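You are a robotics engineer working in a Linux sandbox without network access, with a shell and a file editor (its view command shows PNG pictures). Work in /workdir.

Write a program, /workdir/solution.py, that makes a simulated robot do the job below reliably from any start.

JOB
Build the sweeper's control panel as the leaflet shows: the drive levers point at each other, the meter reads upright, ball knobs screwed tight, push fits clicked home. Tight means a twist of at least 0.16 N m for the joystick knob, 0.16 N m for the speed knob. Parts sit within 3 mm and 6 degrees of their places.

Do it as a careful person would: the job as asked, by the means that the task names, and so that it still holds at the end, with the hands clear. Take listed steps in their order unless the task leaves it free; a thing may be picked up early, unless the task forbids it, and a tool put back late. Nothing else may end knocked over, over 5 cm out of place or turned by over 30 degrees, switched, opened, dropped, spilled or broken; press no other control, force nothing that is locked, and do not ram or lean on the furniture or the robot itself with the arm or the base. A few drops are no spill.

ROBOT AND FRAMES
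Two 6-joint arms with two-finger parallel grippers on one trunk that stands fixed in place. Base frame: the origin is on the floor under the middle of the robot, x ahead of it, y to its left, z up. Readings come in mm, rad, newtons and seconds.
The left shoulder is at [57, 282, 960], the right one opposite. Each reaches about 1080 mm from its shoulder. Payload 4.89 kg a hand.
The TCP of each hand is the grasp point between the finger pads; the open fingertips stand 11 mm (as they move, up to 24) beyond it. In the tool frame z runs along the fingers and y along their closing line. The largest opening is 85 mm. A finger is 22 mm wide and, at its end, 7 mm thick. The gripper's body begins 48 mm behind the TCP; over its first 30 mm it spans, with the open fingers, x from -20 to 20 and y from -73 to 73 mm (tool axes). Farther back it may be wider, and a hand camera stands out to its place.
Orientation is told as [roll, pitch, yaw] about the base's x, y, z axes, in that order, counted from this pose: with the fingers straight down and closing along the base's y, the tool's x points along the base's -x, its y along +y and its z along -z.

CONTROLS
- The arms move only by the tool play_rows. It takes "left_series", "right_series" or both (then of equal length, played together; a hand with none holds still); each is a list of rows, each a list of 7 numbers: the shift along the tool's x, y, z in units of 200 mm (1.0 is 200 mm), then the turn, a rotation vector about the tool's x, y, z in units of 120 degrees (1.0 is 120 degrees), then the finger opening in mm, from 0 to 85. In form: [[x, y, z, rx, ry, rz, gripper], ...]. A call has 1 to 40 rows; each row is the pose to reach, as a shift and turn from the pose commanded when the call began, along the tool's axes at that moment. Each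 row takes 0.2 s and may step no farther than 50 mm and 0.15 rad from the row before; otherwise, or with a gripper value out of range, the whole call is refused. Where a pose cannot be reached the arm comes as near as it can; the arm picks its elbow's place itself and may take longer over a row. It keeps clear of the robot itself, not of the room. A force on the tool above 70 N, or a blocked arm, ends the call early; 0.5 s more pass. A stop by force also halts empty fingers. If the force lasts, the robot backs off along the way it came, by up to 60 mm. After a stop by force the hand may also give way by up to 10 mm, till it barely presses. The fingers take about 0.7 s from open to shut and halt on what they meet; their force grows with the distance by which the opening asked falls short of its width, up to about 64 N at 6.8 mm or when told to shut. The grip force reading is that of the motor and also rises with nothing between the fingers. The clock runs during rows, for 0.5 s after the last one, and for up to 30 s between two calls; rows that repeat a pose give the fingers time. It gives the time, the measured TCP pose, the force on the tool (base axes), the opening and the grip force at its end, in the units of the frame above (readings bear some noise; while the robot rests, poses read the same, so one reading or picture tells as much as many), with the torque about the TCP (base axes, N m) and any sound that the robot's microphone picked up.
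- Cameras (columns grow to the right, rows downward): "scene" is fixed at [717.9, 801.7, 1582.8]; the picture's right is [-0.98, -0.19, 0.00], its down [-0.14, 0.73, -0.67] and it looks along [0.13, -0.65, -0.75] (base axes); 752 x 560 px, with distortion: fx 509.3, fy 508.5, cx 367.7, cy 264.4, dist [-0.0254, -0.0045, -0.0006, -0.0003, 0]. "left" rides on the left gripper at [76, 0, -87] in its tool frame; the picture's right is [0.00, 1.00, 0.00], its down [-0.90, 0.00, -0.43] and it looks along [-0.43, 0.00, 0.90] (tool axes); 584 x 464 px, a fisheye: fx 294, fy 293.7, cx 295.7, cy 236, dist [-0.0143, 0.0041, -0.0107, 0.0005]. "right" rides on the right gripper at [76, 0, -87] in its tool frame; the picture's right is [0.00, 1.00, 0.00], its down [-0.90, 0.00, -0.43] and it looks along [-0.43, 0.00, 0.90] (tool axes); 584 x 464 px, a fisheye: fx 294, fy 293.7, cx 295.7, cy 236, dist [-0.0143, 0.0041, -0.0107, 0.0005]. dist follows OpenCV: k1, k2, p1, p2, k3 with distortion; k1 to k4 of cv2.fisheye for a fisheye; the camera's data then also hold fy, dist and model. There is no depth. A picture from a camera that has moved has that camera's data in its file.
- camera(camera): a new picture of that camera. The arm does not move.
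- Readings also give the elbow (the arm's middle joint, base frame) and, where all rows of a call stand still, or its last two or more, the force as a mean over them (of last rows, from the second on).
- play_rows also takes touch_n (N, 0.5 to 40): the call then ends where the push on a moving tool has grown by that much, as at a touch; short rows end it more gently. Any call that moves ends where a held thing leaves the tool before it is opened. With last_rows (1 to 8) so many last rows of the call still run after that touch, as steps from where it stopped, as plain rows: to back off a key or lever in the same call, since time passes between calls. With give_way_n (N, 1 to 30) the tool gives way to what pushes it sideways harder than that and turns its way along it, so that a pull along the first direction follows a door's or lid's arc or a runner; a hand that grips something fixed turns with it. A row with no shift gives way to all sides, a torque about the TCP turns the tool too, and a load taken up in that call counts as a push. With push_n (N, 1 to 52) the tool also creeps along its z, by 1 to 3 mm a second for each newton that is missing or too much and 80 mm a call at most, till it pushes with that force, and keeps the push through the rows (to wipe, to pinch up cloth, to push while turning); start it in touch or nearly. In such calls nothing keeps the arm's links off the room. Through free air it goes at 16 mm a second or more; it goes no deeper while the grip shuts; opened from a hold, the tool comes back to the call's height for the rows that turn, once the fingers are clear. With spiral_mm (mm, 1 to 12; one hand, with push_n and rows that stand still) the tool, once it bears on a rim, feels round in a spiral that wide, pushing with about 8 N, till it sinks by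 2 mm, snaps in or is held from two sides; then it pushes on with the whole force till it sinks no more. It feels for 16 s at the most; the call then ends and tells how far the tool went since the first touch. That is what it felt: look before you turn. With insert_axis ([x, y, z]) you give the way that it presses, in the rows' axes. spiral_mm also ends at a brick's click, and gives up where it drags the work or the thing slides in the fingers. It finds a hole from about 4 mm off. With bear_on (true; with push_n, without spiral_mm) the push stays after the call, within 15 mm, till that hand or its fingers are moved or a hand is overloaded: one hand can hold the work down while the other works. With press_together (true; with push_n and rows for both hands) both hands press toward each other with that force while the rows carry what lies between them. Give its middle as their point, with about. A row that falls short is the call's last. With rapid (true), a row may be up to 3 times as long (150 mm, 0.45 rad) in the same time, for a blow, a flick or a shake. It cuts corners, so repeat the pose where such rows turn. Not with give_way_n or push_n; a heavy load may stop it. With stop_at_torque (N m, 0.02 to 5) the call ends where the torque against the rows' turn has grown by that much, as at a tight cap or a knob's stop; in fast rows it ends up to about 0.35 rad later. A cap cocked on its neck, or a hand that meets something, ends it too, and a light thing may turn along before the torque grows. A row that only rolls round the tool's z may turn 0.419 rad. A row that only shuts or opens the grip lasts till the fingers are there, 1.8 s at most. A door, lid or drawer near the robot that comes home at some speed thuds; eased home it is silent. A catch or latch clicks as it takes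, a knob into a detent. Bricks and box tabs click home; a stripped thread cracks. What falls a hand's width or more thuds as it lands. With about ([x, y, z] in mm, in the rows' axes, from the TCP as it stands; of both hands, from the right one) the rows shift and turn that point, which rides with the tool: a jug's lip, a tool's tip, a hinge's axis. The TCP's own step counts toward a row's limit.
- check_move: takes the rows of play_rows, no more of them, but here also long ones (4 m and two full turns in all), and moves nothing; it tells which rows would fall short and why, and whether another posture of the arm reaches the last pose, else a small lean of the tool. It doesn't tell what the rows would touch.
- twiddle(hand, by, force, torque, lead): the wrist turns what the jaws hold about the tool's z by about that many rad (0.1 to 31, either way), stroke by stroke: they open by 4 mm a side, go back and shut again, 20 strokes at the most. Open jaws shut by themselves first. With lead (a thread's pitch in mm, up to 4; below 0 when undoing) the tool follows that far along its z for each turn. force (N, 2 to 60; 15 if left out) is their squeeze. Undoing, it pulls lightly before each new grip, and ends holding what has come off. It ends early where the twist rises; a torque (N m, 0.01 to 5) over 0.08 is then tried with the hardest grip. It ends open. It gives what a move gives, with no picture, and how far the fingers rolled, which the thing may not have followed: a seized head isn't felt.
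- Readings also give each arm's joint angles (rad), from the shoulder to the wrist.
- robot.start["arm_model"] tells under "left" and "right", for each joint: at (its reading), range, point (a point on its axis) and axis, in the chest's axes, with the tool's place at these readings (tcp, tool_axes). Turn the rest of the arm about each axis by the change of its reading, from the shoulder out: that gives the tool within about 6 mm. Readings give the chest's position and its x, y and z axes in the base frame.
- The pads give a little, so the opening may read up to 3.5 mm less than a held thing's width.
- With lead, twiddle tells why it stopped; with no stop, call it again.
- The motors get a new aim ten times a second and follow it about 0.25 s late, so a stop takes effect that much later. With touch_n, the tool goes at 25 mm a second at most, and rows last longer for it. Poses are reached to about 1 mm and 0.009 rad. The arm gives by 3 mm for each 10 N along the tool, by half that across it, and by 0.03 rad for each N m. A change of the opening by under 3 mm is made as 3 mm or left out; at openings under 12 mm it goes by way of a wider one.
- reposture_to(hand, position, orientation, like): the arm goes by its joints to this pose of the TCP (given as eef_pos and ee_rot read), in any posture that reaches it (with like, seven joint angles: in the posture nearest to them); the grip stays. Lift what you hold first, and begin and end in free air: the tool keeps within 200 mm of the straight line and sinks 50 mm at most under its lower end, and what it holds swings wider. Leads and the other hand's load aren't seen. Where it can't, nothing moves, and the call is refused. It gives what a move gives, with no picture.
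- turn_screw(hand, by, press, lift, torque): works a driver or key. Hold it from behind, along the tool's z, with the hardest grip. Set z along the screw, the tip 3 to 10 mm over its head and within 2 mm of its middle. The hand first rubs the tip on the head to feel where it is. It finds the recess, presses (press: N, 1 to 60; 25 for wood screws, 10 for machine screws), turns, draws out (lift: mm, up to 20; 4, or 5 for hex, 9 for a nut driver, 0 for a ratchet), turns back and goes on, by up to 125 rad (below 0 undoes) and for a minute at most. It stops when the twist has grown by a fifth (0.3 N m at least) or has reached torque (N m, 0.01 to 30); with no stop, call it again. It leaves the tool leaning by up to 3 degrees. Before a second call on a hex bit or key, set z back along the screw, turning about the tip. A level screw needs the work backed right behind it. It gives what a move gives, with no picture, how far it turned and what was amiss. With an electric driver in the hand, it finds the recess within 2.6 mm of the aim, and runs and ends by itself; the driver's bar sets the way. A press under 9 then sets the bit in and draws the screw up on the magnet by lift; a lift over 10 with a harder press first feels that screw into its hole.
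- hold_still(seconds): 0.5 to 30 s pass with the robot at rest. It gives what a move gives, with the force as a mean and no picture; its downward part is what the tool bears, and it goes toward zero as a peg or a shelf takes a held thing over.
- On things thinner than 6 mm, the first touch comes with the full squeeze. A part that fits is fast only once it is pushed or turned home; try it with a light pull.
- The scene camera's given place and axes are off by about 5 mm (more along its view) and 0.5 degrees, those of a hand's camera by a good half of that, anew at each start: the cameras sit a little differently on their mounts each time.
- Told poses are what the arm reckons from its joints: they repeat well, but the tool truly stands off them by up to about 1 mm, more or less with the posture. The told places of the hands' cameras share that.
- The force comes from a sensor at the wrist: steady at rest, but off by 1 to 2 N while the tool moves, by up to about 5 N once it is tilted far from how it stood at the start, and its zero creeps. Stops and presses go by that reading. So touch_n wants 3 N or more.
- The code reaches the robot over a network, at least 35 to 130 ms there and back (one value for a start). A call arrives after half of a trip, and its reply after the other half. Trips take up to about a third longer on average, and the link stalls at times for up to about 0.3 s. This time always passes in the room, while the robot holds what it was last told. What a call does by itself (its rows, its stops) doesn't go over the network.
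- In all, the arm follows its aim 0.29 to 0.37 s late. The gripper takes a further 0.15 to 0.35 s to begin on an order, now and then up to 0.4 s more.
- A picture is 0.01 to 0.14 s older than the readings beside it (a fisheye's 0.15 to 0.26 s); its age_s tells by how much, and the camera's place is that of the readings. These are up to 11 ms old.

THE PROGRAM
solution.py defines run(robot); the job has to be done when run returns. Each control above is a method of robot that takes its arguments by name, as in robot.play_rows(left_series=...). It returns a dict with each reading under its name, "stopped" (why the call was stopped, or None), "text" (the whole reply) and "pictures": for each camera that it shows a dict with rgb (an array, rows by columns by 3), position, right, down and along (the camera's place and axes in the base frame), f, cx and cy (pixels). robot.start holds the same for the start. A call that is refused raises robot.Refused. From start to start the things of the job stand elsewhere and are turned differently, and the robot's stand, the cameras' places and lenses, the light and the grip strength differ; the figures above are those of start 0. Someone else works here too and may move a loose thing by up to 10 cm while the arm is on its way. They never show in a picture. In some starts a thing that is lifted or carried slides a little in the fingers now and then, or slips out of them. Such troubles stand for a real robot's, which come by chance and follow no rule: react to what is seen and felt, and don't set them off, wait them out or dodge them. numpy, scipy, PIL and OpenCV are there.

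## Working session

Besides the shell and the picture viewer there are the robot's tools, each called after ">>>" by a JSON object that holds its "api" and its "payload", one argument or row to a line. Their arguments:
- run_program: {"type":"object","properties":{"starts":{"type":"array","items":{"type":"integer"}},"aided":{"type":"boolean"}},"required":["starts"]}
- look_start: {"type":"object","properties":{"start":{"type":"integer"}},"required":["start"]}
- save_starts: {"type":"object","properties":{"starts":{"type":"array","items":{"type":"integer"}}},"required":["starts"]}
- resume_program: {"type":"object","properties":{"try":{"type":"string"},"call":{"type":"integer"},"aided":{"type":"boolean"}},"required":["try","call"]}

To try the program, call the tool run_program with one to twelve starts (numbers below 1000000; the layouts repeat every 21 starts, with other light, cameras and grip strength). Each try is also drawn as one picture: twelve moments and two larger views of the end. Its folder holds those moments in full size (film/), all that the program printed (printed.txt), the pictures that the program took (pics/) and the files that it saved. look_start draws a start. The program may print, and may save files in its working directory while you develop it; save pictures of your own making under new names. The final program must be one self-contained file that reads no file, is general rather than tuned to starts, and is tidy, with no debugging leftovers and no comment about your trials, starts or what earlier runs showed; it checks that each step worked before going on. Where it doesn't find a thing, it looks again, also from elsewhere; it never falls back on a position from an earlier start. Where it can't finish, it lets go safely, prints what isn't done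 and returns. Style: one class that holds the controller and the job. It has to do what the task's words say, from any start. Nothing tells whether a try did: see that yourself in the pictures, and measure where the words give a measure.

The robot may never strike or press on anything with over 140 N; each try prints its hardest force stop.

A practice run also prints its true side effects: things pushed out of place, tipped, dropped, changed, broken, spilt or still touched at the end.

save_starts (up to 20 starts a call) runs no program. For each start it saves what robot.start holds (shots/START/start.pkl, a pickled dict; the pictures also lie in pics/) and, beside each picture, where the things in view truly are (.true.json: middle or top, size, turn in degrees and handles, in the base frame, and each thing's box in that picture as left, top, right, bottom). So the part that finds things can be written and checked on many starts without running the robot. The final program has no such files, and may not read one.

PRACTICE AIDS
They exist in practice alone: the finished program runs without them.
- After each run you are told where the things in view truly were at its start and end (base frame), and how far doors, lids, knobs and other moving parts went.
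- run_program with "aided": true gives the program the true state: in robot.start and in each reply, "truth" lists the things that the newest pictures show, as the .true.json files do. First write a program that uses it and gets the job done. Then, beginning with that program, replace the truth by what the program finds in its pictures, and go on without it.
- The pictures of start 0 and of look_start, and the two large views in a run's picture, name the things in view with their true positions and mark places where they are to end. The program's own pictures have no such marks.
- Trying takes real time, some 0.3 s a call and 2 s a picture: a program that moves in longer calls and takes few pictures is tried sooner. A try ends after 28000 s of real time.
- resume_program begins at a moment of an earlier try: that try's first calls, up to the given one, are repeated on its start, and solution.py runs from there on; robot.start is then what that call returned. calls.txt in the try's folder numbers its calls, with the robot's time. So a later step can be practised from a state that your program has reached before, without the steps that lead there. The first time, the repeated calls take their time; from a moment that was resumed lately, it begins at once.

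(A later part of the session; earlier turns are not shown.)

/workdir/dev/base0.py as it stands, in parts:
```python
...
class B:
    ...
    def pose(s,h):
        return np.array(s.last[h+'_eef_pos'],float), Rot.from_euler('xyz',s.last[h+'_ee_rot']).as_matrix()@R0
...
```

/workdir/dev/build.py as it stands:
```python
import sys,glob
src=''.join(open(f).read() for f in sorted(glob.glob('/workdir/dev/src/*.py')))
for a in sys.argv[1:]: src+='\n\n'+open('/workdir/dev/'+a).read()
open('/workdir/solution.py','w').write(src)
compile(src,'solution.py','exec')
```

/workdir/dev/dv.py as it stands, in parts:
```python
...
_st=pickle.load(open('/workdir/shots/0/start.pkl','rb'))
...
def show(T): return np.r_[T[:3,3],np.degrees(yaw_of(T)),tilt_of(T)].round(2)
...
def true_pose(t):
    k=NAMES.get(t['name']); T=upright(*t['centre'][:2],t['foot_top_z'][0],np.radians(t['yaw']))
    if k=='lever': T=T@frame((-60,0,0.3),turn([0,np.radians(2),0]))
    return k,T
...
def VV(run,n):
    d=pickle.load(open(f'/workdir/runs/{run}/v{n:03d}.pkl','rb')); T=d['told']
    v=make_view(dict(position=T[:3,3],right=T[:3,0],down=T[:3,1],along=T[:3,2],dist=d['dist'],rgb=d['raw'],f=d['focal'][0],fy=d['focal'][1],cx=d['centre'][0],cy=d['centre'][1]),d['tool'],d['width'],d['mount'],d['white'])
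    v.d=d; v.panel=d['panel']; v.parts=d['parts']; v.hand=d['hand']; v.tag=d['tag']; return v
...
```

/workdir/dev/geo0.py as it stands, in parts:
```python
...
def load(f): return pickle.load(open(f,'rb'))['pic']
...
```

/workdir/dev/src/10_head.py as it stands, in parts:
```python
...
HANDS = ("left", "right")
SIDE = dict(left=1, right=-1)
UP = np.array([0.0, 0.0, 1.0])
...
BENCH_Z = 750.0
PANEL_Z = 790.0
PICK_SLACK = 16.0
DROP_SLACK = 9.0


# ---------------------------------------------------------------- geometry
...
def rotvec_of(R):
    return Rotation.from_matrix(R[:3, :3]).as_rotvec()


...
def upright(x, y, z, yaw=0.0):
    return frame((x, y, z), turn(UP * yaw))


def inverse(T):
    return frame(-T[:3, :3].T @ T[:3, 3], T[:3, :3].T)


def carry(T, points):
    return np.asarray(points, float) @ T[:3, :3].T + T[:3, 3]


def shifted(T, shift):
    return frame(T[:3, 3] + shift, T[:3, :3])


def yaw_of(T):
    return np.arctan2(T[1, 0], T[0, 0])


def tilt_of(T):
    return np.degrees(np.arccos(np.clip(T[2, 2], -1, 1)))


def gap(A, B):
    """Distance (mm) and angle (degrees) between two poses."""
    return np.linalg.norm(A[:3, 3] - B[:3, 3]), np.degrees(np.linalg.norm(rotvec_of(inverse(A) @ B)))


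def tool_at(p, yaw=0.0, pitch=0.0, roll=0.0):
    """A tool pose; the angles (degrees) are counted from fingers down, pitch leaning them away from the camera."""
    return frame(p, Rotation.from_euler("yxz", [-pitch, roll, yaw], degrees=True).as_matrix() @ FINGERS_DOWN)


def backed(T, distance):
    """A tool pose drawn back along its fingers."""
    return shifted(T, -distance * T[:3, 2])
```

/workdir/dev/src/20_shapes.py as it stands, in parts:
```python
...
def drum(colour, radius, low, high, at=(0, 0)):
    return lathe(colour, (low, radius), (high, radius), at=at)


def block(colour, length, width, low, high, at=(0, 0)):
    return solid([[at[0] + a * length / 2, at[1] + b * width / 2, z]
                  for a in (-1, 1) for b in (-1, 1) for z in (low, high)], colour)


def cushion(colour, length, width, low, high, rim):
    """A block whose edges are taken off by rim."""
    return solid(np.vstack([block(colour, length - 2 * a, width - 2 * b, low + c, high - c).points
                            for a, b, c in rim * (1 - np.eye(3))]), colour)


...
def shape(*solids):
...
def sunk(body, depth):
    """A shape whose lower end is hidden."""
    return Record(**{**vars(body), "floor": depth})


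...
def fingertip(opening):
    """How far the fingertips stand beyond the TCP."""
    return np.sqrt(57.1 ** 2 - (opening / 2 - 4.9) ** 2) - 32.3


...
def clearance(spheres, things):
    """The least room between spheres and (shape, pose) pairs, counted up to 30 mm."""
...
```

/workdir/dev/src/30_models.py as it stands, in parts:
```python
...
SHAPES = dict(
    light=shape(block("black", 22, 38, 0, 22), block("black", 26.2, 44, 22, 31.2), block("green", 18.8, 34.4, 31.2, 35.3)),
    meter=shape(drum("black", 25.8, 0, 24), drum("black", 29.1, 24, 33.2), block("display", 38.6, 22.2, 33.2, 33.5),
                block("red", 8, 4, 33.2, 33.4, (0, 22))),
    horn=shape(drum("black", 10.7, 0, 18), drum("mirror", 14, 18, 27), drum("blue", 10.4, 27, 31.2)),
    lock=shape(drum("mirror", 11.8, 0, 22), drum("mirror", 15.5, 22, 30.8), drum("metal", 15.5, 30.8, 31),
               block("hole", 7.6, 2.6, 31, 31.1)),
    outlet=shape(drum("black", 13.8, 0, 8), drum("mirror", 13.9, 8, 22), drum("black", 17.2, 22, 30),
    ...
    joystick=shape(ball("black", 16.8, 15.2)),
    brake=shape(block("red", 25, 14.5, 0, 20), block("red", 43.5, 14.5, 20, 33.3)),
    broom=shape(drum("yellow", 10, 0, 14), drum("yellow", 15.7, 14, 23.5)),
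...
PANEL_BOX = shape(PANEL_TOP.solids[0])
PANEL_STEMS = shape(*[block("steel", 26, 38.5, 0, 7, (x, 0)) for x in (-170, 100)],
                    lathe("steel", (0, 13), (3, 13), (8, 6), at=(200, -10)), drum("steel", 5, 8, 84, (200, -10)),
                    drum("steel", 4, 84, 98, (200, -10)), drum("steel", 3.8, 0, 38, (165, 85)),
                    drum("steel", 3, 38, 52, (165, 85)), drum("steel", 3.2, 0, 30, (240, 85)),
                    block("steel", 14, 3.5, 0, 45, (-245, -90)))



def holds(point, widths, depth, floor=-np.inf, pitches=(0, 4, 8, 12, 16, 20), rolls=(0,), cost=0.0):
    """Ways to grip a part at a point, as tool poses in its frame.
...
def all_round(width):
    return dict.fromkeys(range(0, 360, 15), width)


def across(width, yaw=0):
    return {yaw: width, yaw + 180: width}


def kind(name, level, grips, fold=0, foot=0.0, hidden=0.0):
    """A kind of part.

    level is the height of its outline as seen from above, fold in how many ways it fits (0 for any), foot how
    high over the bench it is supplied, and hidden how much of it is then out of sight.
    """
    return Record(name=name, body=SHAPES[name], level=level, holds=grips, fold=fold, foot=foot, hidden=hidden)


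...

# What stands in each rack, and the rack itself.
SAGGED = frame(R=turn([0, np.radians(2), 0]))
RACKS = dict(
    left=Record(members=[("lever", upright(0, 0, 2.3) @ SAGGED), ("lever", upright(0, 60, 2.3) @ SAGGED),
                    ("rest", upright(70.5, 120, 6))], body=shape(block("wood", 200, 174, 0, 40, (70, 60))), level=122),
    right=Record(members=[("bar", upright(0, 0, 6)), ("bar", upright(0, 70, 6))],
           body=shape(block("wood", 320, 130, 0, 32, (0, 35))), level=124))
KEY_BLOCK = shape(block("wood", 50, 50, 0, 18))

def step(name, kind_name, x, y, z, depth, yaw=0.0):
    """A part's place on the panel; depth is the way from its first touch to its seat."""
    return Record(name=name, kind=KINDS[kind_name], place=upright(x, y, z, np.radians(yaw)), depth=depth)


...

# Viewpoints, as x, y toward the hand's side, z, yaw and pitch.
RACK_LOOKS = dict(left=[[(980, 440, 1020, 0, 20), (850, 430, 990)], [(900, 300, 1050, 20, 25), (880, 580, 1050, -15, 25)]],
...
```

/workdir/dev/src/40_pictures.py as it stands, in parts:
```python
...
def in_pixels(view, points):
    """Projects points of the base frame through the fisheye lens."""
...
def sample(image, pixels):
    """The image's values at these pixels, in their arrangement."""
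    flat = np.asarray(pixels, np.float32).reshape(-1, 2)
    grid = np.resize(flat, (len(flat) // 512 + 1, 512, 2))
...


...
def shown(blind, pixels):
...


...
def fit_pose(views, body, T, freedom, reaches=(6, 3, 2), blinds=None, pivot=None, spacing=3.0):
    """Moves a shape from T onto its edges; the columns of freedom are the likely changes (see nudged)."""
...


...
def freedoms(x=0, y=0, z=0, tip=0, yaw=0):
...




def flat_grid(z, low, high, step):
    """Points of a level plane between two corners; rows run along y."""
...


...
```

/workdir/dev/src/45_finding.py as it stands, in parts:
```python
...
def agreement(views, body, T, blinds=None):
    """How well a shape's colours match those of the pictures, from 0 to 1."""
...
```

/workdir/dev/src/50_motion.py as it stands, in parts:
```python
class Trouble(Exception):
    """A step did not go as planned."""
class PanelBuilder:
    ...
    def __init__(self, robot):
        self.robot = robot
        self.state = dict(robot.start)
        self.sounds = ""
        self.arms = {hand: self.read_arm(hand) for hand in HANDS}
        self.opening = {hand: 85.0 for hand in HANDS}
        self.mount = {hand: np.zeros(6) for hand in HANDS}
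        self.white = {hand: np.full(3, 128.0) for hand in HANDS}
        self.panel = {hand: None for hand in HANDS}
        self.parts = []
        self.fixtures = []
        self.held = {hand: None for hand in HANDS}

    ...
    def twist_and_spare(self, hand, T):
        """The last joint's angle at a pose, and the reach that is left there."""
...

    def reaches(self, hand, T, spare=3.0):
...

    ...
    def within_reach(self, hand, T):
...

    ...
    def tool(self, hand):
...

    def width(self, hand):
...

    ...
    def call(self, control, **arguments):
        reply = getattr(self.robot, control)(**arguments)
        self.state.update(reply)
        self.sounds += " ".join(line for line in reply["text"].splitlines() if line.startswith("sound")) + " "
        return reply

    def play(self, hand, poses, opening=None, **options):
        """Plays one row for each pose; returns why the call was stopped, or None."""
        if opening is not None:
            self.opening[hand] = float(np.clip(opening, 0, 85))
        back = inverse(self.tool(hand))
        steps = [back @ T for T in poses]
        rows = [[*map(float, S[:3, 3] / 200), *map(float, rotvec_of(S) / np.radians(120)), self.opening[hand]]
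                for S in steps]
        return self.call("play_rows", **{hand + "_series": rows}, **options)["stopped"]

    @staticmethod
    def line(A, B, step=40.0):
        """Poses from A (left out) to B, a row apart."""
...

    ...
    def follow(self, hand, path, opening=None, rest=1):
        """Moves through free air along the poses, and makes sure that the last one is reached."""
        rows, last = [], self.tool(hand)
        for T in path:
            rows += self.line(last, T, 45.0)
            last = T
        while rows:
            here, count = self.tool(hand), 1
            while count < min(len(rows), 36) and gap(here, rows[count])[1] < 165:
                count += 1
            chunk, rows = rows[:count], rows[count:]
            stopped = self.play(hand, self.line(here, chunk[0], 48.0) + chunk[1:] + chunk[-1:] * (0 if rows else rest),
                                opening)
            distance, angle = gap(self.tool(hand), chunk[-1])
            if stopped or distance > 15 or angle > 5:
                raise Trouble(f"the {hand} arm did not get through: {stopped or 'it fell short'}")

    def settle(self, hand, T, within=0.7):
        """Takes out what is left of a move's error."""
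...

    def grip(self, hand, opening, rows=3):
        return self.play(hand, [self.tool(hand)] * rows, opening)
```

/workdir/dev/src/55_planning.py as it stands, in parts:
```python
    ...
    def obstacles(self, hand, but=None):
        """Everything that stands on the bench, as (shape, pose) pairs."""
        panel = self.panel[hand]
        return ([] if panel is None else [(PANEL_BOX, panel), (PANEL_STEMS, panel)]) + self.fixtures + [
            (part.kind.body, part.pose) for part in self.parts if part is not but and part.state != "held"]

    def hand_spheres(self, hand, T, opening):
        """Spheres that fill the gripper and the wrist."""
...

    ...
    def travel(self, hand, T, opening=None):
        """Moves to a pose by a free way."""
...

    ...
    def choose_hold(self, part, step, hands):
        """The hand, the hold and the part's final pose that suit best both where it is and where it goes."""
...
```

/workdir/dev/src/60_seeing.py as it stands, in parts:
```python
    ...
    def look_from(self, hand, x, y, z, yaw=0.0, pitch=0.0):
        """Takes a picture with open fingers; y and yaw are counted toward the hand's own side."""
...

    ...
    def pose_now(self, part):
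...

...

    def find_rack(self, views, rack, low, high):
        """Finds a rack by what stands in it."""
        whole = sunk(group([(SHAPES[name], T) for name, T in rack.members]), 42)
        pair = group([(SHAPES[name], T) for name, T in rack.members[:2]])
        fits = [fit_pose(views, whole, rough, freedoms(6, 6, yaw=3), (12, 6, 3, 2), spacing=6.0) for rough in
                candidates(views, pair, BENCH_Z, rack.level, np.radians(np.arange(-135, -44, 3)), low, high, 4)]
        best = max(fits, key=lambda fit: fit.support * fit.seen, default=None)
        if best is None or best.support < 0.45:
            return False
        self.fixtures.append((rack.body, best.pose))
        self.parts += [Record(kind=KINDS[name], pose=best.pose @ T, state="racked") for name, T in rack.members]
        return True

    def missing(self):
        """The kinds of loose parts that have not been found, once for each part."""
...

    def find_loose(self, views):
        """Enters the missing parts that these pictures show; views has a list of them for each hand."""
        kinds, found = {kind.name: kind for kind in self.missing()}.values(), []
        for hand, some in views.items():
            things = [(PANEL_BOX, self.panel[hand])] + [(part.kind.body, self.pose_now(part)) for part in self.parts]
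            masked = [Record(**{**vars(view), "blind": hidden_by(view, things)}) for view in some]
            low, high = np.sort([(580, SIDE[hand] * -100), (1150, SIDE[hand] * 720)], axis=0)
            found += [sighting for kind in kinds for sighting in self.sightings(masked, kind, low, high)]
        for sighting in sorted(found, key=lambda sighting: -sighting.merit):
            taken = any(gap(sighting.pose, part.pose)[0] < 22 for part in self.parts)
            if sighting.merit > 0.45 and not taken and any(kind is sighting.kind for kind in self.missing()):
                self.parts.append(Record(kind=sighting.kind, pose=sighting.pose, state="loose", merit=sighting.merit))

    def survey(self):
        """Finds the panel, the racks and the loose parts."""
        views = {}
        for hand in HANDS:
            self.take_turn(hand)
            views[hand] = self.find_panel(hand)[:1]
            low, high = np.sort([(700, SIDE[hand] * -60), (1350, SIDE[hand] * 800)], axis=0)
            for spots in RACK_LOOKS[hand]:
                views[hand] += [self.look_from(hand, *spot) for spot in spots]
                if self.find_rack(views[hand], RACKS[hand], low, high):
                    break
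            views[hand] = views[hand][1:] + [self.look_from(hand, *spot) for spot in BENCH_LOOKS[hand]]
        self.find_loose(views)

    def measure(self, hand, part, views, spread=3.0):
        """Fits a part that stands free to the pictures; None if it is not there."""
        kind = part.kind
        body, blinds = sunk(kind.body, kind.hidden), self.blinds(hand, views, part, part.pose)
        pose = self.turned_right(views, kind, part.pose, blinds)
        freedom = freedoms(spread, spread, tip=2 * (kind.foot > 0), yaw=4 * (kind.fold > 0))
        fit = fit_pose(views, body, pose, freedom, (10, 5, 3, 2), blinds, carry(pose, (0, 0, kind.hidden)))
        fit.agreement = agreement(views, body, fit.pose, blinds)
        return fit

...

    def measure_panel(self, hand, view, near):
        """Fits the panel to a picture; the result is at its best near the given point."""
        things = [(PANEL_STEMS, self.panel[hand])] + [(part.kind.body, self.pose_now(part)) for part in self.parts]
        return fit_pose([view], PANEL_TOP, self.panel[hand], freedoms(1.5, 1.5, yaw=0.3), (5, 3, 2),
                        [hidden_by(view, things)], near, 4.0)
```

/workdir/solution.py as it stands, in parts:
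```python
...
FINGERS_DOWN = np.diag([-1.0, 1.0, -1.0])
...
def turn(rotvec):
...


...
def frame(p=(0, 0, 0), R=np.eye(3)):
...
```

```bash
cd /workdir/dev; python - <<'EOF'
p='src/30_models.py'; s=open(p).read()
s=s.replace('''drum("metal", 15.5, 30.8, 31),
               block("hole", 7.6, 2.6, 31, 31.1)),''','''drum("metal", 15.5, 30.8, 31),
               drum("hole", 2.6, 31, 31.1)),''') if 0 else s
s=s.replace('''shape(block("red", 25, 14.5, 0, 20), block("red", 43.5, 14.5, 20, 33.3))''','''shape(block("red", 25, 16, 0, 20), cushion("red", 45, 16.5, 20, 34.2, 2.5))''')
s=s.replace('block("steel", 14, 3.5, 0, 45, (-245, -90)))\n\n\n\n','block("steel", 14, 3.5, 0, 44, (-245, -90)))\n\n\n')
a=s.index('def kind('); b=s.index('# What stands in each rack')
s=s[:a]+'''def thumbs(point, openings):
    """Ways to press on a part with the fingertips; openings tells their opening for each yaw of the tool."""
    return [Record(pose=backed(tool_at(point, yaw, pitch), fingertip(opening)), width=opening, cost=abs(pitch))
            for (yaw, opening), pitch in product(openings.items(), (0, 4, -4, 8, -8, 12, -12, 18, -18, 25, -25))]


def kind(name, level, grips, presses=(), fold=0, foot=0.0, hidden=0.0, soft=False):
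    """A kind of part.

    level is the height of its outline as seen from above, fold in how many ways it fits (0 for any), foot how
    high over the bench it is supplied, and hidden how much of it is then out of sight.
    """
    return Record(name=name, body=SHAPES[name], level=level, holds=grips, presses=presses, fold=fold, foot=foot,
                  hidden=hidden, soft=soft)


STEEP = (0, 5, 10, 15, 20, 25, 30, 35, 40, 45)
KINDS = {k.name: k for k in [
    kind("light", 33, holds((0, 0, 30), across(26, 90), 9, 23.3) + holds((0, 0, 30), across(44), 9, 23.3, cost=3),
         thumbs((0, 0, 31.2), across(37)), 2),
    kind("meter", 33, holds((0, 0, 32), all_round(58), 10, 25.5), thumbs((0, 0, 33.2), all_round(40)), 1),
    kind("horn", 31, holds((0, 0, 26), all_round(28), 9, 19.3), thumbs((0, 0, 27), all_round(23))),
    kind("lock", 31, holds((0, 0, 30), all_round(31), 9, 23.5), thumbs((0, 0, 31), all_round(12)), 2),
    kind("outlet", 28, holds((0, 0, 29), all_round(34), 9, 23.5), thumbs((0, 0, 30), all_round(20))),
    kind("key", 32, holds((0, 0, 31), across(7), 12, 18, STEEP), thumbs((0, 0, 41), across(0, 90)), 2, 4, 15),
    kind("cover", 17, holds((0, 0, 18), all_round(30), 9, 10.3), thumbs((0, 0, 19), all_round(12))),
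    kind("boot", 10, holds((0, 0, 36), all_round(21), 6, 30.5, STEEP), soft=True),
    kind("seal", 8, holds((0, 0, 9), across(42, 90), 9, 1.5) + holds((0, 0, 9), across(57.5), 9, 1.5, cost=3),
         fold=2, soft=True),
    kind("speed", 12.5, holds((0, 0, 12.5), all_round(29), 8, 1.5, (0, 2, 4, 6, 8, 12))),
    kind("joystick", 15, holds((0, 0, 15), all_round(34), 9, 1.5, (0, 2, 4, 6, 8, 12))),
    kind("brake", 30, holds((0, 0, 27), across(16), 12, 5, STEEP) + holds((0, 0, 27), across(45, 90), 9, 5, STEEP, cost=12),
         thumbs((0, 0, 34.2), across(14, 90)), 2),
    kind("broom", 21, holds((0, 0, 19), all_round(31), 10, 3, STEEP[:6]), thumbs((0, 0, 23.5), all_round(12))),
    kind("lever", 120, holds((0, 0, 84), all_round(20), 14, 40, STEEP + (55, 65))
         + holds((1, 0, 98), across(20), 16, 40, STEEP, (-10, 0, 10), 4)
         + holds((6, 0, 109), across(20), 16, 40, STEEP, (-20, -10, 0, 10, 20), 10), (), 1, 2.3, 38),
    kind("rest", 97, holds((0, 0, 99.7), across(18), 16, pitches=(0, 10, 20), rolls=range(-70, 71, 5)),
         thumbs((0, 0, 109), across(14, 90)), 2, 6, 35),
    kind("bar", 118, [hold for x in (0, -25, 25, -50, 50, -75, 75) for depth in (16, 10) for hold in
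                      holds((x, 0, 118.7), across(20), depth, pitches=(0, 10, 20), rolls=range(-70, 71, 5),
                            cost=abs(x) / 5 + 16 - depth)], thumbs((0, 0, 129), across(14, 90)), 2, 6, 28)]}

'''+s[b:]
a=s.index('def step('); b=s.index('# Viewpoints')
s=s[:a]+'''def step(name, kind_name, fastening, x, y, z, depth, yaw=0.0):
    """A part's place on the panel; depth is the way from its first touch to its seat.

    rest is how far short of its seat it comes to lie before it is clicked or screwed home.
    """
    return Record(name=name, kind=KINDS[kind_name], fastening=fastening, place=upright(x, y, z, np.radians(yaw)),
                  depth=depth, rest=dict(click=1.4, screw=6.5, plain=0.0)[fastening])


LEAFLET = [
    step("light switch", "light", "click", -245, -5, -22, 22),
    step("meter", "meter", "click", -240, 75, -24, 24),
    step("horn button", "horn", "click", 35, -42, -18, 18),
    step("key switch", "lock", "click", -35, -42, -22, 22),
    step("power outlet", "outlet", "click", -105, -42, -22, 22),
    step("ignition key", "key", "click", -35, -42, -6, 15),
    step("outlet cover", "cover", "click", -105, -42, 0, 9),
    step("joystick boot", "boot", "plain", 200, -10, 0, 98),
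    step("left seal", "seal", "plain", -170, 0, 0, 7),
    step("right seal", "seal", "plain", 100, 0, 0, 7),
    step("speed knob", "speed", "screw", 165, 85, 40, 12),
    step("joystick knob", "joystick", "screw", 200, -10, 86, 12),
    step("brake handle", "brake", "click", -245, -90, 26, 18),
    step("broom knob", "broom", "click", 240, 85, 18, 12),
    step("right drive lever", "lever", "plain", 100, 0, -31, 38, 180),
    step("left drive lever", "lever", "plain", -170, 0, -31, 38),
    step("hand rest", "rest", "click", 200, -85, -28, 28),
    step("back grab bar", "bar", "click", -35, 85, -27, 27),
    step("front grab bar", "bar", "click", -35, -85, -27, 27)]

'''+s[b:]
open(p,'w').write(s)

p='src/10_head.py'; s=open(p).read()
s=s.replace('DROP_SLACK = 9.0\n','DROP_SLACK = 9.0\nKNOB_TWIST = 0.26\n')
open(p,'w').write(s)

p='src/50_motion.py'; s=open(p).read()
s=s.replace('self.fixtures = []','self.fixtures = {}').replace('startswith("sound")','startswith("heard")')
s=s.replace('''        return self.call("play_rows", **{hand + "_series": rows}, **options)["stopped"]
''','''        stopped = self.call("play_rows", **{hand + "_series": rows}, **options)["stopped"]
        part = self.held[hand]
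        if part is not None and not self.gripping(hand):
            part.pose, part.state, self.held[hand] = self.pose_now(part), "dropped", None
            raise Trouble("it slipped out of the fingers")
        return stopped

    def gripping(self, hand):
        return self.state[hand + "_grip_force"] > 4 and self.width(hand) > 3
''')
s=s.replace('''rows += self.line(last, T, 45.0)''','''rows += self.line(last, T, 45.0 if self.held[hand] is None else 25.0)''')
s=s.replace('''        return self.play(hand, [self.tool(hand)] * rows, opening)

''','''        return self.play(hand, [self.tool(hand)] * rows, opening)

    def slide(self, hand, T, touch=8.0):
        """Moves straight to a pose and stops at a touch; tells whether it got there."""
        path = self.line(self.tool(hand), T, 5.0)
        for first in range(0, len(path), 38):
            chunk = path[first:first + 38]
            if self.play(hand, chunk + chunk[-1:], touch_n=touch):
                return False
        return True

    def push(self, hand, force):
        """Leans on what the hand touches with a downward force, by way of the arm's give, and comes back."""
        T = self.tool(hand)
        down = self.line(T, shifted(T, -0.15 * force * (UP + T[2, 2] * T[:3, 2])), 2.0)
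        self.play(hand, down + down[-1:] * 3 + down[::-3][1:] + [T, T])
''')
open(p,'w').write(s)

p='src/55_planning.py'; s=open(p).read()
s=s.replace('''        return ([] if panel is None else [(PANEL_BOX, panel), (PANEL_STEMS, panel)]) + self.fixtures + [
            (part.kind.body, part.pose) for part in self.parts if part is not but and part.state != "held"]''','''        return [*([] if panel is None else [(PANEL_BOX, panel), (PANEL_STEMS, panel)]), *self.fixtures.values(),
                *((part.kind.body, part.pose) for part in self.parts if part is not but and part.state != "held")]''')
open(p,'w').write(s)

p='src/60_seeing.py'; s=open(p).read()
s=s.replace('''    def find_rack(self, views, rack, low, high):
        """Finds a rack by what stands in it."""
''','''    def find_rack(self, hand, views):
        """Finds the rack on a hand's side by what stands in it."""
        rack = RACKS[hand]
        low, high = np.sort([(700, SIDE[hand] * -60), (1350, SIDE[hand] * 800)], axis=0)
''').replace('self.fixtures.append((rack.body, best.pose))','self.fixtures[hand] = rack.body, best.pose')
s=s.replace('''            low, high = np.sort([(700, SIDE[hand] * -60), (1350, SIDE[hand] * 800)], axis=0)
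            for spots''','''            for spots''').replace('self.find_rack(views[hand], RACKS[hand], low, high)','self.find_rack(hand, views[hand])')
s=s.replace('''state="loose", merit=sighting.merit))
''','''state="loose"))
                if sighting.kind.name == "key":
                    self.fixtures["key"] = KEY_BLOCK, upright(*sighting.pose[:2, 3], BENCH_Z, yaw_of(sighting.pose))
''')
a=s.index('    def measure(self'); b=s.index('    def measure_panel')
s=s[:a]+'''    def measure(self, hand, part, views):
        """Fits a part that stands free to the pictures."""
        kind = part.kind
        body, blinds = sunk(kind.body, kind.hidden), self.blinds(hand, views, part, part.pose)
        freedom = freedoms(3, 3, tip=2 * (kind.foot > 0), yaw=4 * (kind.fold > 0))
        pivot = carry(part.pose, (0, 0, kind.hidden))
        fit = fit_pose(views, body, part.pose, freedom, (10, 5, 3, 2), blinds, pivot)
        if kind.name == "meter":
            fit = fit_pose(views, body, turned_to_mark(views[-1], fit.pose), freedom, (5, 3, 2), blinds, pivot)
        if kind.name == "lock":
            fit.pose = turned_to_slot(views[-1], fit.pose)
        fit.agreement = agreement(views, body, fit.pose, blinds)
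        return fit

    def measure_in_hand(self, hand, view):
        """Fits the held part to a picture; it may have slid along the fingers or turned between them."""
        part, R = self.held[hand], view.tool[:3, :3]
        T, body, fits = view.tool @ part.in_hand, part.kind.body, []
        spin = T[:3, 0 if part.kind.name in ("rest", "bar") else 2] * 2 * (part.kind.fold > 0)
        pivot = carry(T, part.hold.point)
        for shifts, turns, reach in ((1.5, 0.5, 0.7), (0.5, 1.5, 0.5), 10), ((4, 0.5, 4), (0.5, 8, 0.5), 20):
            freedom = np.block([[R * shifts, np.zeros((3, 4))], [np.zeros((3, 3)), R * turns, spin[:, None]]])
            fits.append(fit_pose([view], body, T, freedom, (reach, reach // 2, 3, 2), pivot=pivot))
        self.both = fits
        fit = fits[int(fits[1].support > fits[0].support + 0.12)]
        if part.kind.name == "lock":
            fit.pose = turned_to_slot(view, fit.pose)
        return fit

'''+s[b:]
open(p,'w').write(s)

p='src/45_finding.py'; s=open(p).read()
s+='''

def top_of(view, T, height, radius):
    """Points of a disc on a part's top, in its frame, and the pixels that show them."""
    points = flat_grid(height, (-radius, -radius), (radius, radius), 0.4).reshape(-1, 3)
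    points = points[np.linalg.norm(points[:, :2], axis=1) < radius]
    pixels = in_pixels(view, carry(T, points))
    seen = shown(view.blind, pixels)
    return points[seen, :2], pixels[seen]


def turned_to_slot(view, T):
    """The key switch's pose with x along its dark slot."""
    points, pixels = top_of(view, T, 31, 8)
    if len(points) < 1000:
        return T
    light = sample(view.rgb, pixels).mean(1)
    dark = np.clip(0.7 * np.median(light) - light, 1e-9, None)
    (a, b), (_, c) = np.cov(points.T, aweights=dark)
    return T @ upright(0, 0, 0, np.arctan2(2 * b, a - c) / 2)


def turned_to_mark(view, T):
    """The meter's pose with y toward its red mark."""
    points, pixels = top_of(view, T, 33.3, 27)
    red = points[sample(view.tint[..., 1], pixels) > 0.13] if len(points) else []
    if len(red) < 20:
        return T
    x, y = np.median(red, axis=0)
    return T @ upright(0, 0, 0, np.arctan2(-x, y))


'''
open(p,'w').write(s)
EOF
cat > t16.py <<'EOF'
exec(open('/workdir/dev/dv.py').read())
for run in ['010_start33','010_start34','010_start35','010_start36','009_start0']:
    F=pickle.load(open(f'/workdir/runs/{run}/fits.pkl','rb'))
    for what,name,n,T,T0 in F:
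        if name=='lock': print(what,show(turned_to_slot(VV(run,n),T))[3],end=' ')
        if name=='meter' and what=='measure': print('meter',show(T)[3],show(turned_to_mark(VV(run,n),T@upright(0,0,0,2.)))[3],end=' | ')
    print()
EOF
python t16.py; grep -o "key switch middle[^;]*" -h ../runs/010_start3*/*.txt | head
```

```text
meter -58.17 -58.1 | measure -105.45 inhand -109.16 after -107.51 
meter -108.34 -108.27 | measure -83.63 inhand -85.54 after -84.02 
meter -91.08 -91.02 | measure -102.43 inhand -100.96 after -101.31 
meter -87.09 -87.02 | measure -92.54 inhand -94.58 after -92.91 
meter -87.86 -87.8 | measure -85.07 inhand -82.47 after -83.88 
```

```bash
cd /workdir/dev; cat > src/70_job.py <<'EOF'

    # ------------------------------------------------------------ handling

    def park(self, hand):
        self.travel(hand, tool_at((540, 520 * SIDE[hand], 1050)), 85)

    def take_turn(self, hand):
        """Gets the other hand out of the way."""
        for other in HANDS:
            if other != hand and gap(self.tool(other), tool_at((540, 520 * SIDE[other], 1050)))[0] > 20:
                self.park(other)

    @staticmethod
    def hands_for(part):
        return list(HANDS if part.pose[1, 3] > 0 else HANDS[::-1])

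    def pick_up(self, part, step):
        """Takes a part by a hold that suits its place; returns the plan."""
        for _ in range(3):
            plan = self.choose_hold(part, step, self.hands_for(part))
            if plan is None:
                raise Trouble("no hold suits it")
            hand, hold = plan.hand, plan.hold
            standoff = self.standoff(part.kind, hold)
            self.take_turn(hand)
            self.travel(hand, backed(part.pose @ hold.pose, standoff), hold.width + PICK_SLACK)
            fit = self.measure(hand, part, [self.look(hand)])
            if fit.support < 0.4:
                part.state = "dropped"
                raise Trouble("it is not where it was")
            distance, angle = gap(fit.pose, part.pose)
            part.pose = fit.pose
            if distance < 6 and angle < 10 and self.reaches(hand, part.pose @ hold.pose, 0):
                break
        self.settle(hand, backed(part.pose @ hold.pose, standoff), 1.5)
        if not self.slide(hand, part.pose @ hold.pose):
            raise Trouble("the fingers met something on their way to it")
        self.settle(hand, part.pose @ hold.pose, 0.8)
        self.grip(hand, hold.width - (6 if part.kind.soft else 9))
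        if not self.gripping(hand) or not -6 < self.width(hand) - hold.width < 3.5:
            raise Trouble(f"the fingers closed to {self.width(hand):.0f} mm on it")
        part.home, part.hand, part.hold, self.held[hand] = (part.state, part.pose), hand, hold, part
        part.state, part.in_hand = "held", inverse(self.tool(hand)) @ part.pose
        part.in_hand[1, 3] -= carry(part.in_hand, hold.point)[1]
        self.slide(hand, shifted(self.tool(hand), UP * (part.kind.hidden + 10)), 20.0)
        return plan

    def let_go(self, hand, state):
        part = self.held[hand]
        part.pose, part.state, self.held[hand] = self.pose_now(part), state, None
        self.grip(hand, part.hold.width + DROP_SLACK)
        self.withdraw(hand, self.standoff(part.kind, part.hold))

    def withdraw(self, hand, distance):
        self.slide(hand, self.within_reach(hand, backed(self.tool(hand), distance)), 12.0)

    def lower(self, hand, distance, touch):
        self.slide(hand, shifted(self.tool(hand), -UP * distance), touch)

    def put_back(self, hand):
        """Sets the held part down where it was taken from."""
        part = self.held[hand]
        state, pose = part.home
        rise = part.kind.hidden + 10
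        self.travel(hand, shifted(pose, UP * rise) @ inverse(part.in_hand))
        self.lower(hand, rise + 4, 6.0)
        self.let_go(hand, state)

    # ------------------------------------------------------------ fitting

    def aim(self, hand, goal, step):
        """Brings the held part over its place and looks at both; returns the place as seen from there."""
        part = self.held[hand]
        self.travel(hand, shifted(goal, UP * (step.depth + 12)) @ inverse(part.in_hand))
        view = self.look(hand)
        fit = self.measure_in_hand(hand, view)
        if fit.support > 0.4:
            part.in_hand = inverse(view.tool) @ fit.pose
        fit = self.measure_panel(hand, view, goal[:3, 3])
        return fit.pose @ inverse(self.panel[hand]) @ goal if fit.support > 0.4 else goal

    def insert(self, hand, goal, step):
        """Lowers the held part into its place, feeling for it where it bears on a rim; tells whether it went in."""
        part = self.held[hand]

        def short():
            return self.pose_now(part)[2, 3] - goal[2, 3] - step.rest

        enough = min((step.depth - step.rest) / 2, 6)
        T = goal @ inverse(part.in_hand)
        self.follow(hand, [shifted(T, UP * (step.depth + 6))])
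        self.slide(hand, shifted(T, -UP * 6), 5.0)
        spirals = 0
        while short() > enough:
            before = short()
            self.lower(hand, before + 6, 9.0)
            if short() > max(before - 1.5, enough):
                if spirals == 2:
                    return False
                spirals += 1
                self.play(hand, [self.tool(hand)] * 3, push_n=10, spiral_mm=2 + 2 * spirals,
                          insert_axis=[float(x) for x in -self.tool(hand)[2, :3]])
        self.lower(hand, max(short(), 0) + 6, 8.0)
        return True

    def clicks(self, hand, forces):
        """Pushes harder and harder till a click is heard."""
        for force in forces:
            if "snap" not in self.sounds:
                self.push(hand, force)
        return "snap" in self.sounds

    def press_on(self, part):
        """Presses a part home with the fingertips."""
        for hand, press in product(self.hands_for(part), sorted(part.kind.presses, key=lambda press: press.cost)):
            T = part.pose @ press.pose
            if (all(self.reaches(hand, shifted(T, UP * z)) for z in (-16, 20))
                    and abs(self.twist_and_spare(hand, T)[0]) < 1.7
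                    and clearance(self.hand_spheres(hand, T, press.width), self.obstacles(hand, part)) > 3):
                self.take_turn(hand)
                self.travel(hand, shifted(T, UP * 20))
                self.grip(hand, press.width)
                self.slide(hand, shifted(T, -UP * 6), 4.0)
                clicked = self.clicks(hand, (40, 56))
                self.slide(hand, shifted(T, UP * 25), 12.0)
                return clicked
        return False

    def screw_tight(self, hand):
        """Turns a knob down its thread till the twist has risen; tells whether it has."""
        for _ in range(6):
            stopped = self.call("twiddle", hand=hand, by=31, force=25, torque=KNOB_TWIST, lead=1.25)["stopped"]
            if stopped:
                return "torque asked for" in stopped
        return False

    def inspect(self, hand, part, goal):
        """Fits a part that should sit at its place to a new picture."""
        view, body = self.look(hand), sunk(part.kind.body, PANEL_Z - goal[2, 3])
        return fit_pose([view], body, goal, freedoms(1, 1, 4, 1, 2 * (part.kind.fold > 0)), (10, 5, 3, 2),
                        self.blinds(hand, [view], part, goal))

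    def fit_part(self, step):
        """Does one step of the leaflet."""
        part = self.part_for(step)
        plan = self.pick_up(part, step)
        hand, goal = plan.hand, plan.goal
        self.sounds = ""
        for _ in range(3):
            goal = self.aim(hand, goal, step)
            if self.insert(hand, goal, step):
                break
            self.slide(hand, shifted(goal, UP * (step.depth + 12)) @ inverse(part.in_hand), 20.0)
        else:
            raise Trouble("it does not go in")
        fast = step.fastening == "plain" or (self.screw_tight(hand) if step.fastening == "screw"
                                             else self.clicks(hand, (33, 50)))
        self.let_go(hand, "fitted")
        part.pose = goal
        fit = self.inspect(hand, part, goal)
        if not fast and step.fastening == "click":
            fast = "snap" in self.sounds or self.press_on(part)
        return fast

    def part_for(self, step):
        """The nearest part that is still to be had for a step; one that is missing is looked for."""
        for part in self.parts:
            if part.state == "dropped":
                self.parts = [other for other in self.parts if other is not part]
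                self.seek(part)
        free = [part for part in self.parts if part.kind is step.kind and part.state in ("loose", "racked")]
        if not free:
            raise Trouble("it is not to be found")
        return min(free, key=lambda part: part.pose[0, 3])

    def seek(self, part):
        hand = self.hands_for(part)[0]
        x, y = part.pose[0, 3], part.pose[1, 3] * SIDE[hand]
        self.take_turn(hand)
        views = [self.look_from(hand, x + 30, y, 920), self.look_from(hand, x + 30, y + 40, 920, 90),
                 self.look_from(hand, x + 30, y - 40, 920, -90)]
        self.find_loose({hand: views})

    def clear_up(self):
        """After a trouble, sets down what is held and draws the hands back."""
        for hand in HANDS:
            if self.held[hand] is not None:
                self.put_back(hand)
            elif self.tool(hand)[2, 3] < 1000:
                self.grip(hand, self.width(hand) + DROP_SLACK)
                self.withdraw(hand, 30)
EOF
cat > h_dev.py <<'EOF'
import pickle, traceback, time
np.set_printoptions(precision=1,suppress=True,linewidth=200)
def show(T): return np.r_[T[:3,3],np.degrees(yaw_of(T)),tilt_of(T)].round(1)
def rel(A,B):
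    D=inverse(A)@B; return np.r_[D[:3,3],np.degrees(rotvec_of(D))].round(1)
LOG=open('log.txt','w')
def log(*a):
    import re
    LOG.write(re.sub(r' +',' ',' '.join(map(str,a))).replace('[ ','[').replace('. ',' ').replace('.]',']')+'\n'); LOG.flush()
class Dev(PanelBuilder):
    tag=''; n=0; calls=0; loud=False; fits=[]; goal=None; marks=[]
    def mark(self,m): self.marks.append(m)
    def look(self,hand):
        v=super().look(hand); self.n+=1; self.calls+=1; v.n=self.n
        pickle.dump(dict(hand=hand,tag=self.tag,raw=v.raw,told=v.told,dist=v.dist,focal=v.focal,centre=v.centre,tool=v.tool,width=self.width(hand),mount=self.mount[hand],white=self.white[hand],panel=self.panel[hand],
            fixtures={k:T for k,(_,T) in self.fixtures.items()},call=self.calls,parts=[(p.kind.name,self.pose_now(p),p.state) for p in self.parts]),open(f'v{self.n:03d}.pkl','wb'))
        return v
    def note(self,what,name,f,T0,more=''):
        log(f' {what} v{self.n} d={rel(T0,f.pose)} n{f.seen} s {f.support:.2f}',f'a {f.agreement:.2f}' if hasattr(f,'agreement') else '',more)
        self.fits.append((what,name,self.n,f.pose,T0)); pickle.dump(self.fits,open('fits.pkl','wb'))
    def measure(self,hand,part,views,*a,**k):
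        f=super().measure(hand,part,views,*a,**k); self.note('measure',part.kind.name,f,part.pose); return f
    def inspect(self,hand,part,goal):
        f=super().inspect(hand,part,goal); self.note('after',part.kind.name,f,goal); return f
    def measure_in_hand(self,hand,view):
        T=view.tool@self.held[hand].in_hand; f=super().measure_in_hand(hand,view)
        self.note('inhand',self.held[hand].kind.name,f,T,f'w {self.width(hand)} tilt {180-tilt_of(view.tool):.0f}'+(' SLID' if getattr(self,'both',[f])[0] is not f else '')); return f
    def measure_panel(self,hand,view,near):
        f=super().measure_panel(hand,view,near); P=self.panel[hand]; d=carry(inverse(P),carry(f.pose@inverse(P),near))-carry(inverse(P),near)
        if np.abs(d).max()>1.2 or f.support<0.6: log(f' panel d={d} yaw {rel(P,f.pose)[5]} n{f.seen} s {f.support:.2f}')
        return f
    def insert(self,hand,goal,step):
        self.goal=goal; return super().insert(hand,goal,step)
    def push(self,hand,force):
        self.mark(f'p{force}'); log(' push',force); return super().push(hand,force)
    def press_on(self,part):
        self.mark('T'); log(' thumb'); return super().press_on(part)
    def call(self,control,**a):
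        r=super().call(control,**a); self.calls+=1
        extra=[l.split('; the commanded')[0].replace('the force on the tool changed by as much as was asked','touch').replace('it sank and bears again, or is held from two sides','sank').replace(' hand)',')').replace('tool went since the first touch','went').replace('stopped in row','row') for l in r['text'].splitlines() if not l.startswith(('left_','right_','chest','time')) and 'joints allow' not in l and 'stops so far' not in l]
        h=a.get('hand') or ('left' if 'left_series' in a else 'right'); opts=' '.join(f'{k[:5]}={v:.3g}' for k,v in a.items() if np.isscalar(v) and k!='hand')
        if 'spiral_mm' in a: self.mark('sp')
        for key,m in (('snap','!'),('thud','THUD'),('limit','70N'),('left the tool','DROP'),('crack','CRACK')):
            if key in ' '.join(extra): self.mark(m)
        if extra or self.loud:
            where=rel(self.goal,self.pose_now(self.held[h])) if self.held[h] and self.goal is not None else self.tool(h)[:3,3]
            log(f' [{self.calls} {r["time"]:.0f}s] {control[:4]} {opts} {where} F {self.force(h)} w {self.width(h)} g {r[h+"_grip_force"]}',' | '.join(extra))
        return r
EOF
cat > h_exp3.py <<'EOF'
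def run(robot):
    b=Dev(robot); out=[]
    b.survey()
    for h in HANDS: log(h,show(b.panel[h]),b.mount[h])
    if b.missing(): out.append('MISSING '+str([k.name for k in b.missing()]))
    for st in LEAFLET:
        b.tag=st.name; b.marks=[]; log('==',st.name,b.calls,round(b.state['time']))
        for attempt in range(3):
            b.goal=None
            try:
                if not b.fit_part(st): b.mark('NOTFAST')
                break
            except (Trouble,robot.Refused) as e:
                log(' TROUBLE',e); b.mark(f'<{e}>')
                if 'not to be found' in str(e): break
                try: b.clear_up()
                except (Trouble,robot.Refused) as e: log(' TROUBLE2',e); b.mark(f'<<{e}>>')
        out.append(st.kind.name+':'+''.join(b.marks))
    for h in HANDS:
        b.take_turn(h); b.tag='end'; P=b.panel[h]; x,y=carry(P,(-SIDE[h]*230,-10,0))[:2]; b.look_from(h,x-30,y*SIDE[h],1000); b.park(h)
    log('##',' '.join(out)); print(' '.join(out))
EOF
python build.py h_dev.py h_exp3.py; python t13.py 2>&1 | tail -8; cat t13.py | head -30
```

```text
from dv import *
import sys
TR=pickle.load(open('truth21.pkl','rb'))
def world(n):
    b=PanelBuilder(Record(start=_st)); T=TR[n]
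    p=[t for t in T if t['name']=='control panel'][0]; P=upright(*p['centre'][:2],790,np.radians(p['yaw'])); b.panel={h:P for h in HANDS}
    for t in T:
        if t['name'] in NAMES:
            k,X=true_pose(t)
            if not KINDS[k].fold: X=upright(*X[:3,3])
            b.parts.append(Record(kind=KINDS[k],pose=X,state='loose'))
    for r,k in zip(RACKS,('lever','bar')):
        X=min([q.pose for q in b.parts if q.kind.name==k],key=lambda X:X[0,3]); b.fixtures.append((r.body,upright(*X[:2,3],750,yaw_of(X))))
    return b
from dv import _st
if __name__=='__main__':
  for n in map(int,sys.argv[1:]):
    b=world(n); out=[]; t0=time.time()
    for st in LEAFLET:
        c=sorted([q for q in b.parts if q.kind is st.kind and q.state=='loose'],key=lambda q:q.pose[0,3])
        if not c:
            c=[Record(kind=st.kind,pose=upright(960,-450,750,-1.3),state='loose')]; b.parts.append(c[0])
        q=c[0]; t=time.time(); pl=b.choose_hold(q,st,[HANDS[int(q.pose[1,3]<0)]])
        if pl is None: out.append(f'{st.kind.name}:NONE'); q.pose=b.goal_of('left',st)
        else:
            T=q.pose@pl.hold.pose; G=pl.goal@pl.hold.pose
            out.append(f'{st.kind.name}:{180-tilt_of(T):.0f}/{pl.room:.0f}/c{pl.cost:.0f}'+(f'/x{carry(pl.hold.pose,[0,0,10])[0]:.0f}' if st.kind.name=='bar' else '')+(f'/{time.time()-t:.0f}s' if time.time()-t>2 else '')); q.pose=pl.goal
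        q.state='fitted'
    print(n,' '.join(out),round(time.time()-t0),flush=True)
```

```bash
cd /workdir/dev; cat > mock.py <<'EOF'
import sys,os,pickle,time
os.makedirs('/tmp/mock',exist_ok=True); os.chdir('/tmp/mock'); sys.path.insert(0,'/workdir/dev')
exec(open('/workdir/solution.py').read())
import dv
TR=pickle.load(open('/workdir/dev/truth21.pkl','rb'))
class Fake:
    class Refused(Exception): pass
    def __init__(s):
        s.start=dict(dv._st); s.st={k:v for k,v in s.start.items() if k not in('pictures','arm_model')}; s.st['text']=''; s.b=None; s.plan=None
    def camera(s,camera):
        p=dict(dv._st['pictures'][camera]); T=s.b.tool(camera)@dv.MOUNT
        p.update(position=T[:3,3],right=T[:3,0],down=T[:3,1],along=T[:3,2]); return dict(pictures={camera:p})
    def twiddle(s,**a): return dict(s.st,stopped='the twist at the wrist rose to the torque asked for',text='')
    def play_rows(s,**a):
        h='left' if 'left_series' in a else 'right'; rows=np.array(a[h+'_series']); b=s.b; stopped=None; text=''
        assert len(rows)<=40; prev=np.eye(4); T0=b.tool(h)
        for r in rows:
            S=frame(r[:3]*200,turn(r[3:6]*np.radians(120))); d,an=gap(prev,S); assert d<=50 and an<=8.59,(d,an); prev=S
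        T=T0@S; part=b.held[h]; s.st['time']+=0.2*len(rows)+.6
        if part is not None and b.goal is not None and 'touch_n' in a:
            z=(T@part.in_hand)[2,3]-b.goal[2,3]-s.step().rest
            if z<0: T=shifted(T,-UP*z); stopped='touch'
        if part is not None and len(rows)>8 and gap(T,T0)[0]<.1 and part.kind.name not in('outlet','bar'): text='heard: snap'
        s.st[h+'_eef_pos']=T[:3,3]; s.st[h+'_ee_rot']=Rotation.from_matrix(T[:3,:3]@FINGERS_DOWN).as_euler('xyz')
        w=rows[-1,6]; g=0
        if part is not None: w,g=part.hold.width,30
        elif s.plan is not None and w<s.plan.hold.width-1 and not b.goal is not None: w,g=s.plan.hold.width,30
        s.st[h+'_gripper_width']=w; s.st[h+'_grip_force']=g
        return dict(s.st,stopped=stopped,text=text)
    def step(s): return [q for q in LEAFLET if q.name==s.b.tag][0]
class Mock(Dev):
    def __init__(b,robot): super().__init__(robot); robot.b=b
    def survey(b):
        T=TR[N]; p=[t for t in T if t['name']=='control panel'][0]; P=upright(*p['centre'][:2],790,np.radians(p['yaw'])); b.panel={h:P for h in HANDS}
        for t in T:
            if t['name'] in dv.NAMES:
                k,X=dv.true_pose(t)
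                b.parts.append(Record(kind=KINDS[k],pose=X if KINDS[k].fold else upright(*X[:3,3]),state='loose'))
        for k in b.missing(): b.parts.append(Record(kind=k,pose=upright(960,-450,750,-1.3),state='loose'))
        for h,k in zip(HANDS,('lever','bar')):
            X=min([q.pose for q in b.parts if q.kind.name==k],key=lambda X:X[0,3]); b.fixtures[h]=RACKS[h].body,upright(*X[:2,3],750,yaw_of(X))
        K=[q.pose for q in b.parts if q.kind.name=='key'][0]; b.fixtures['key']=KEY_BLOCK,upright(*K[:2,3],750,yaw_of(K))
    def choose_hold(b,*a,**k): b.robot.plan=super().choose_hold(*a,**k); return b.robot.plan
    def measure(b,hand,part,views):
        f=super().measure(hand,part,views); f.pose=part.pose; f.support=.9; return f
    def measure_in_hand(b,hand,view):
        f=super().measure_in_hand(hand,view); f.pose=b.pose_now(b.held[hand]); return f
    def inspect(b,hand,part,goal):
        f=super().inspect(hand,part,goal); f.pose=goal; f.support=.9; return f
    def measure_panel(b,hand,view,near):
        f=super().measure_panel(hand,view,near); f.pose=b.panel[hand]; f.support=.9; return f
Dev=Mock
for N in map(int,sys.argv[1:]):
    t=time.time(); r=Fake(); run(r); print(N,'sim',round(r.st['time']),'cpu',round(time.time()-t),flush=True)
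EOF
timeout 550 python mock.py 0 2 8
```

```text
light:p33! meter:p33! horn:p33! lock:p33! outlet:p33p50Tp40p56NOTFAST key:p33! cover:p33! boot: seal: seal: speed:<no hold suits it><no hold suits it><no hold suits it> joystick:<no hold suits it><no hold suits it><no hold suits it> brake:p33! broom:<no hold suits it><no hold suits it><no hold suits it> lever: lever: rest:p33! bar:p33p50Tp40p56NOTFAST bar:p33p50Tp40p56NOTFAST
0 sim 566 cpu 20
light:p33! meter:p33! horn:p33! lock:p33! outlet:p33p50Tp40p56NOTFAST key:p33! cover:p33! boot: seal: seal: speed:<no hold suits it><no hold suits it><no hold suits it> joystick:<no hold suits it><no hold suits it><no hold suits it> brake:p33! broom:<no hold suits it><no hold suits it><no hold suits it> lever: lever: rest:p33! bar:p33p50Tp40p56NOTFAST bar:p33p50Tp40p56NOTFAST
2 sim 565 cpu 19
light:p33! meter:p33! horn:p33! lock:p33! outlet:p33p50Tp40p56NOTFAST key:p33! cover:p33! boot: seal: seal: speed:<no hold suits it><no hold suits it><no hold suits it> joystick:<no hold suits it><no hold suits it><no hold suits it> brake:p33! broom:<no hold suits it><no hold suits it><no hold suits it> lever: lever: rest:p33! bar:p33p50Tp40p56NOTFAST bar:p33p50Tp40p56NOTFAST
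8 sim 562 cpu 19
```

```bash
cd /workdir/dev; sed -i 's/for k in b.missing(): b.parts.append(Record(kind=k,pose=upright(960,-450,750,-1.3)/for i,k in enumerate(b.missing()): b.parts.append(Record(kind=k,pose=upright(650+75*i,-640,750,-1.3)/' mock.py; timeout 550 python mock.py 2 10 19
```

```text
light:p33! meter:p33! horn:p33! lock:p33! outlet:p33p50Tp40p56NOTFAST key:p33! cover:p33! boot: seal: seal: speed: joystick: brake:p33! broom:p33! lever: lever: rest:p33! bar:p33p50Tp40p56NOTFAST bar:p33p50Tp40p56NOTFAST
2 sim 615 cpu 17
light:p33! meter:p33! horn:p33! lock:p33! outlet:p33p50Tp40p56NOTFAST key:p33! cover:p33! boot: seal: seal: speed: joystick: brake:p33! broom:p33! lever: lever: rest:p33! bar:p33p50Tp40p56NOTFAST bar:p33p50Tp40p56NOTFAST
10 sim 621 cpu 18
light:p33! meter:p33! horn:p33! lock:p33! outlet:p33p50Tp40p56NOTFAST key:p33! cover:p33! boot: seal: seal: speed: joystick: brake:p33! broom:p33! lever: lever: rest:p33! bar:p33p50Tp40p56NOTFAST bar:p33p50Tp40p56NOTFAST
19 sim 618 cpu 25
```

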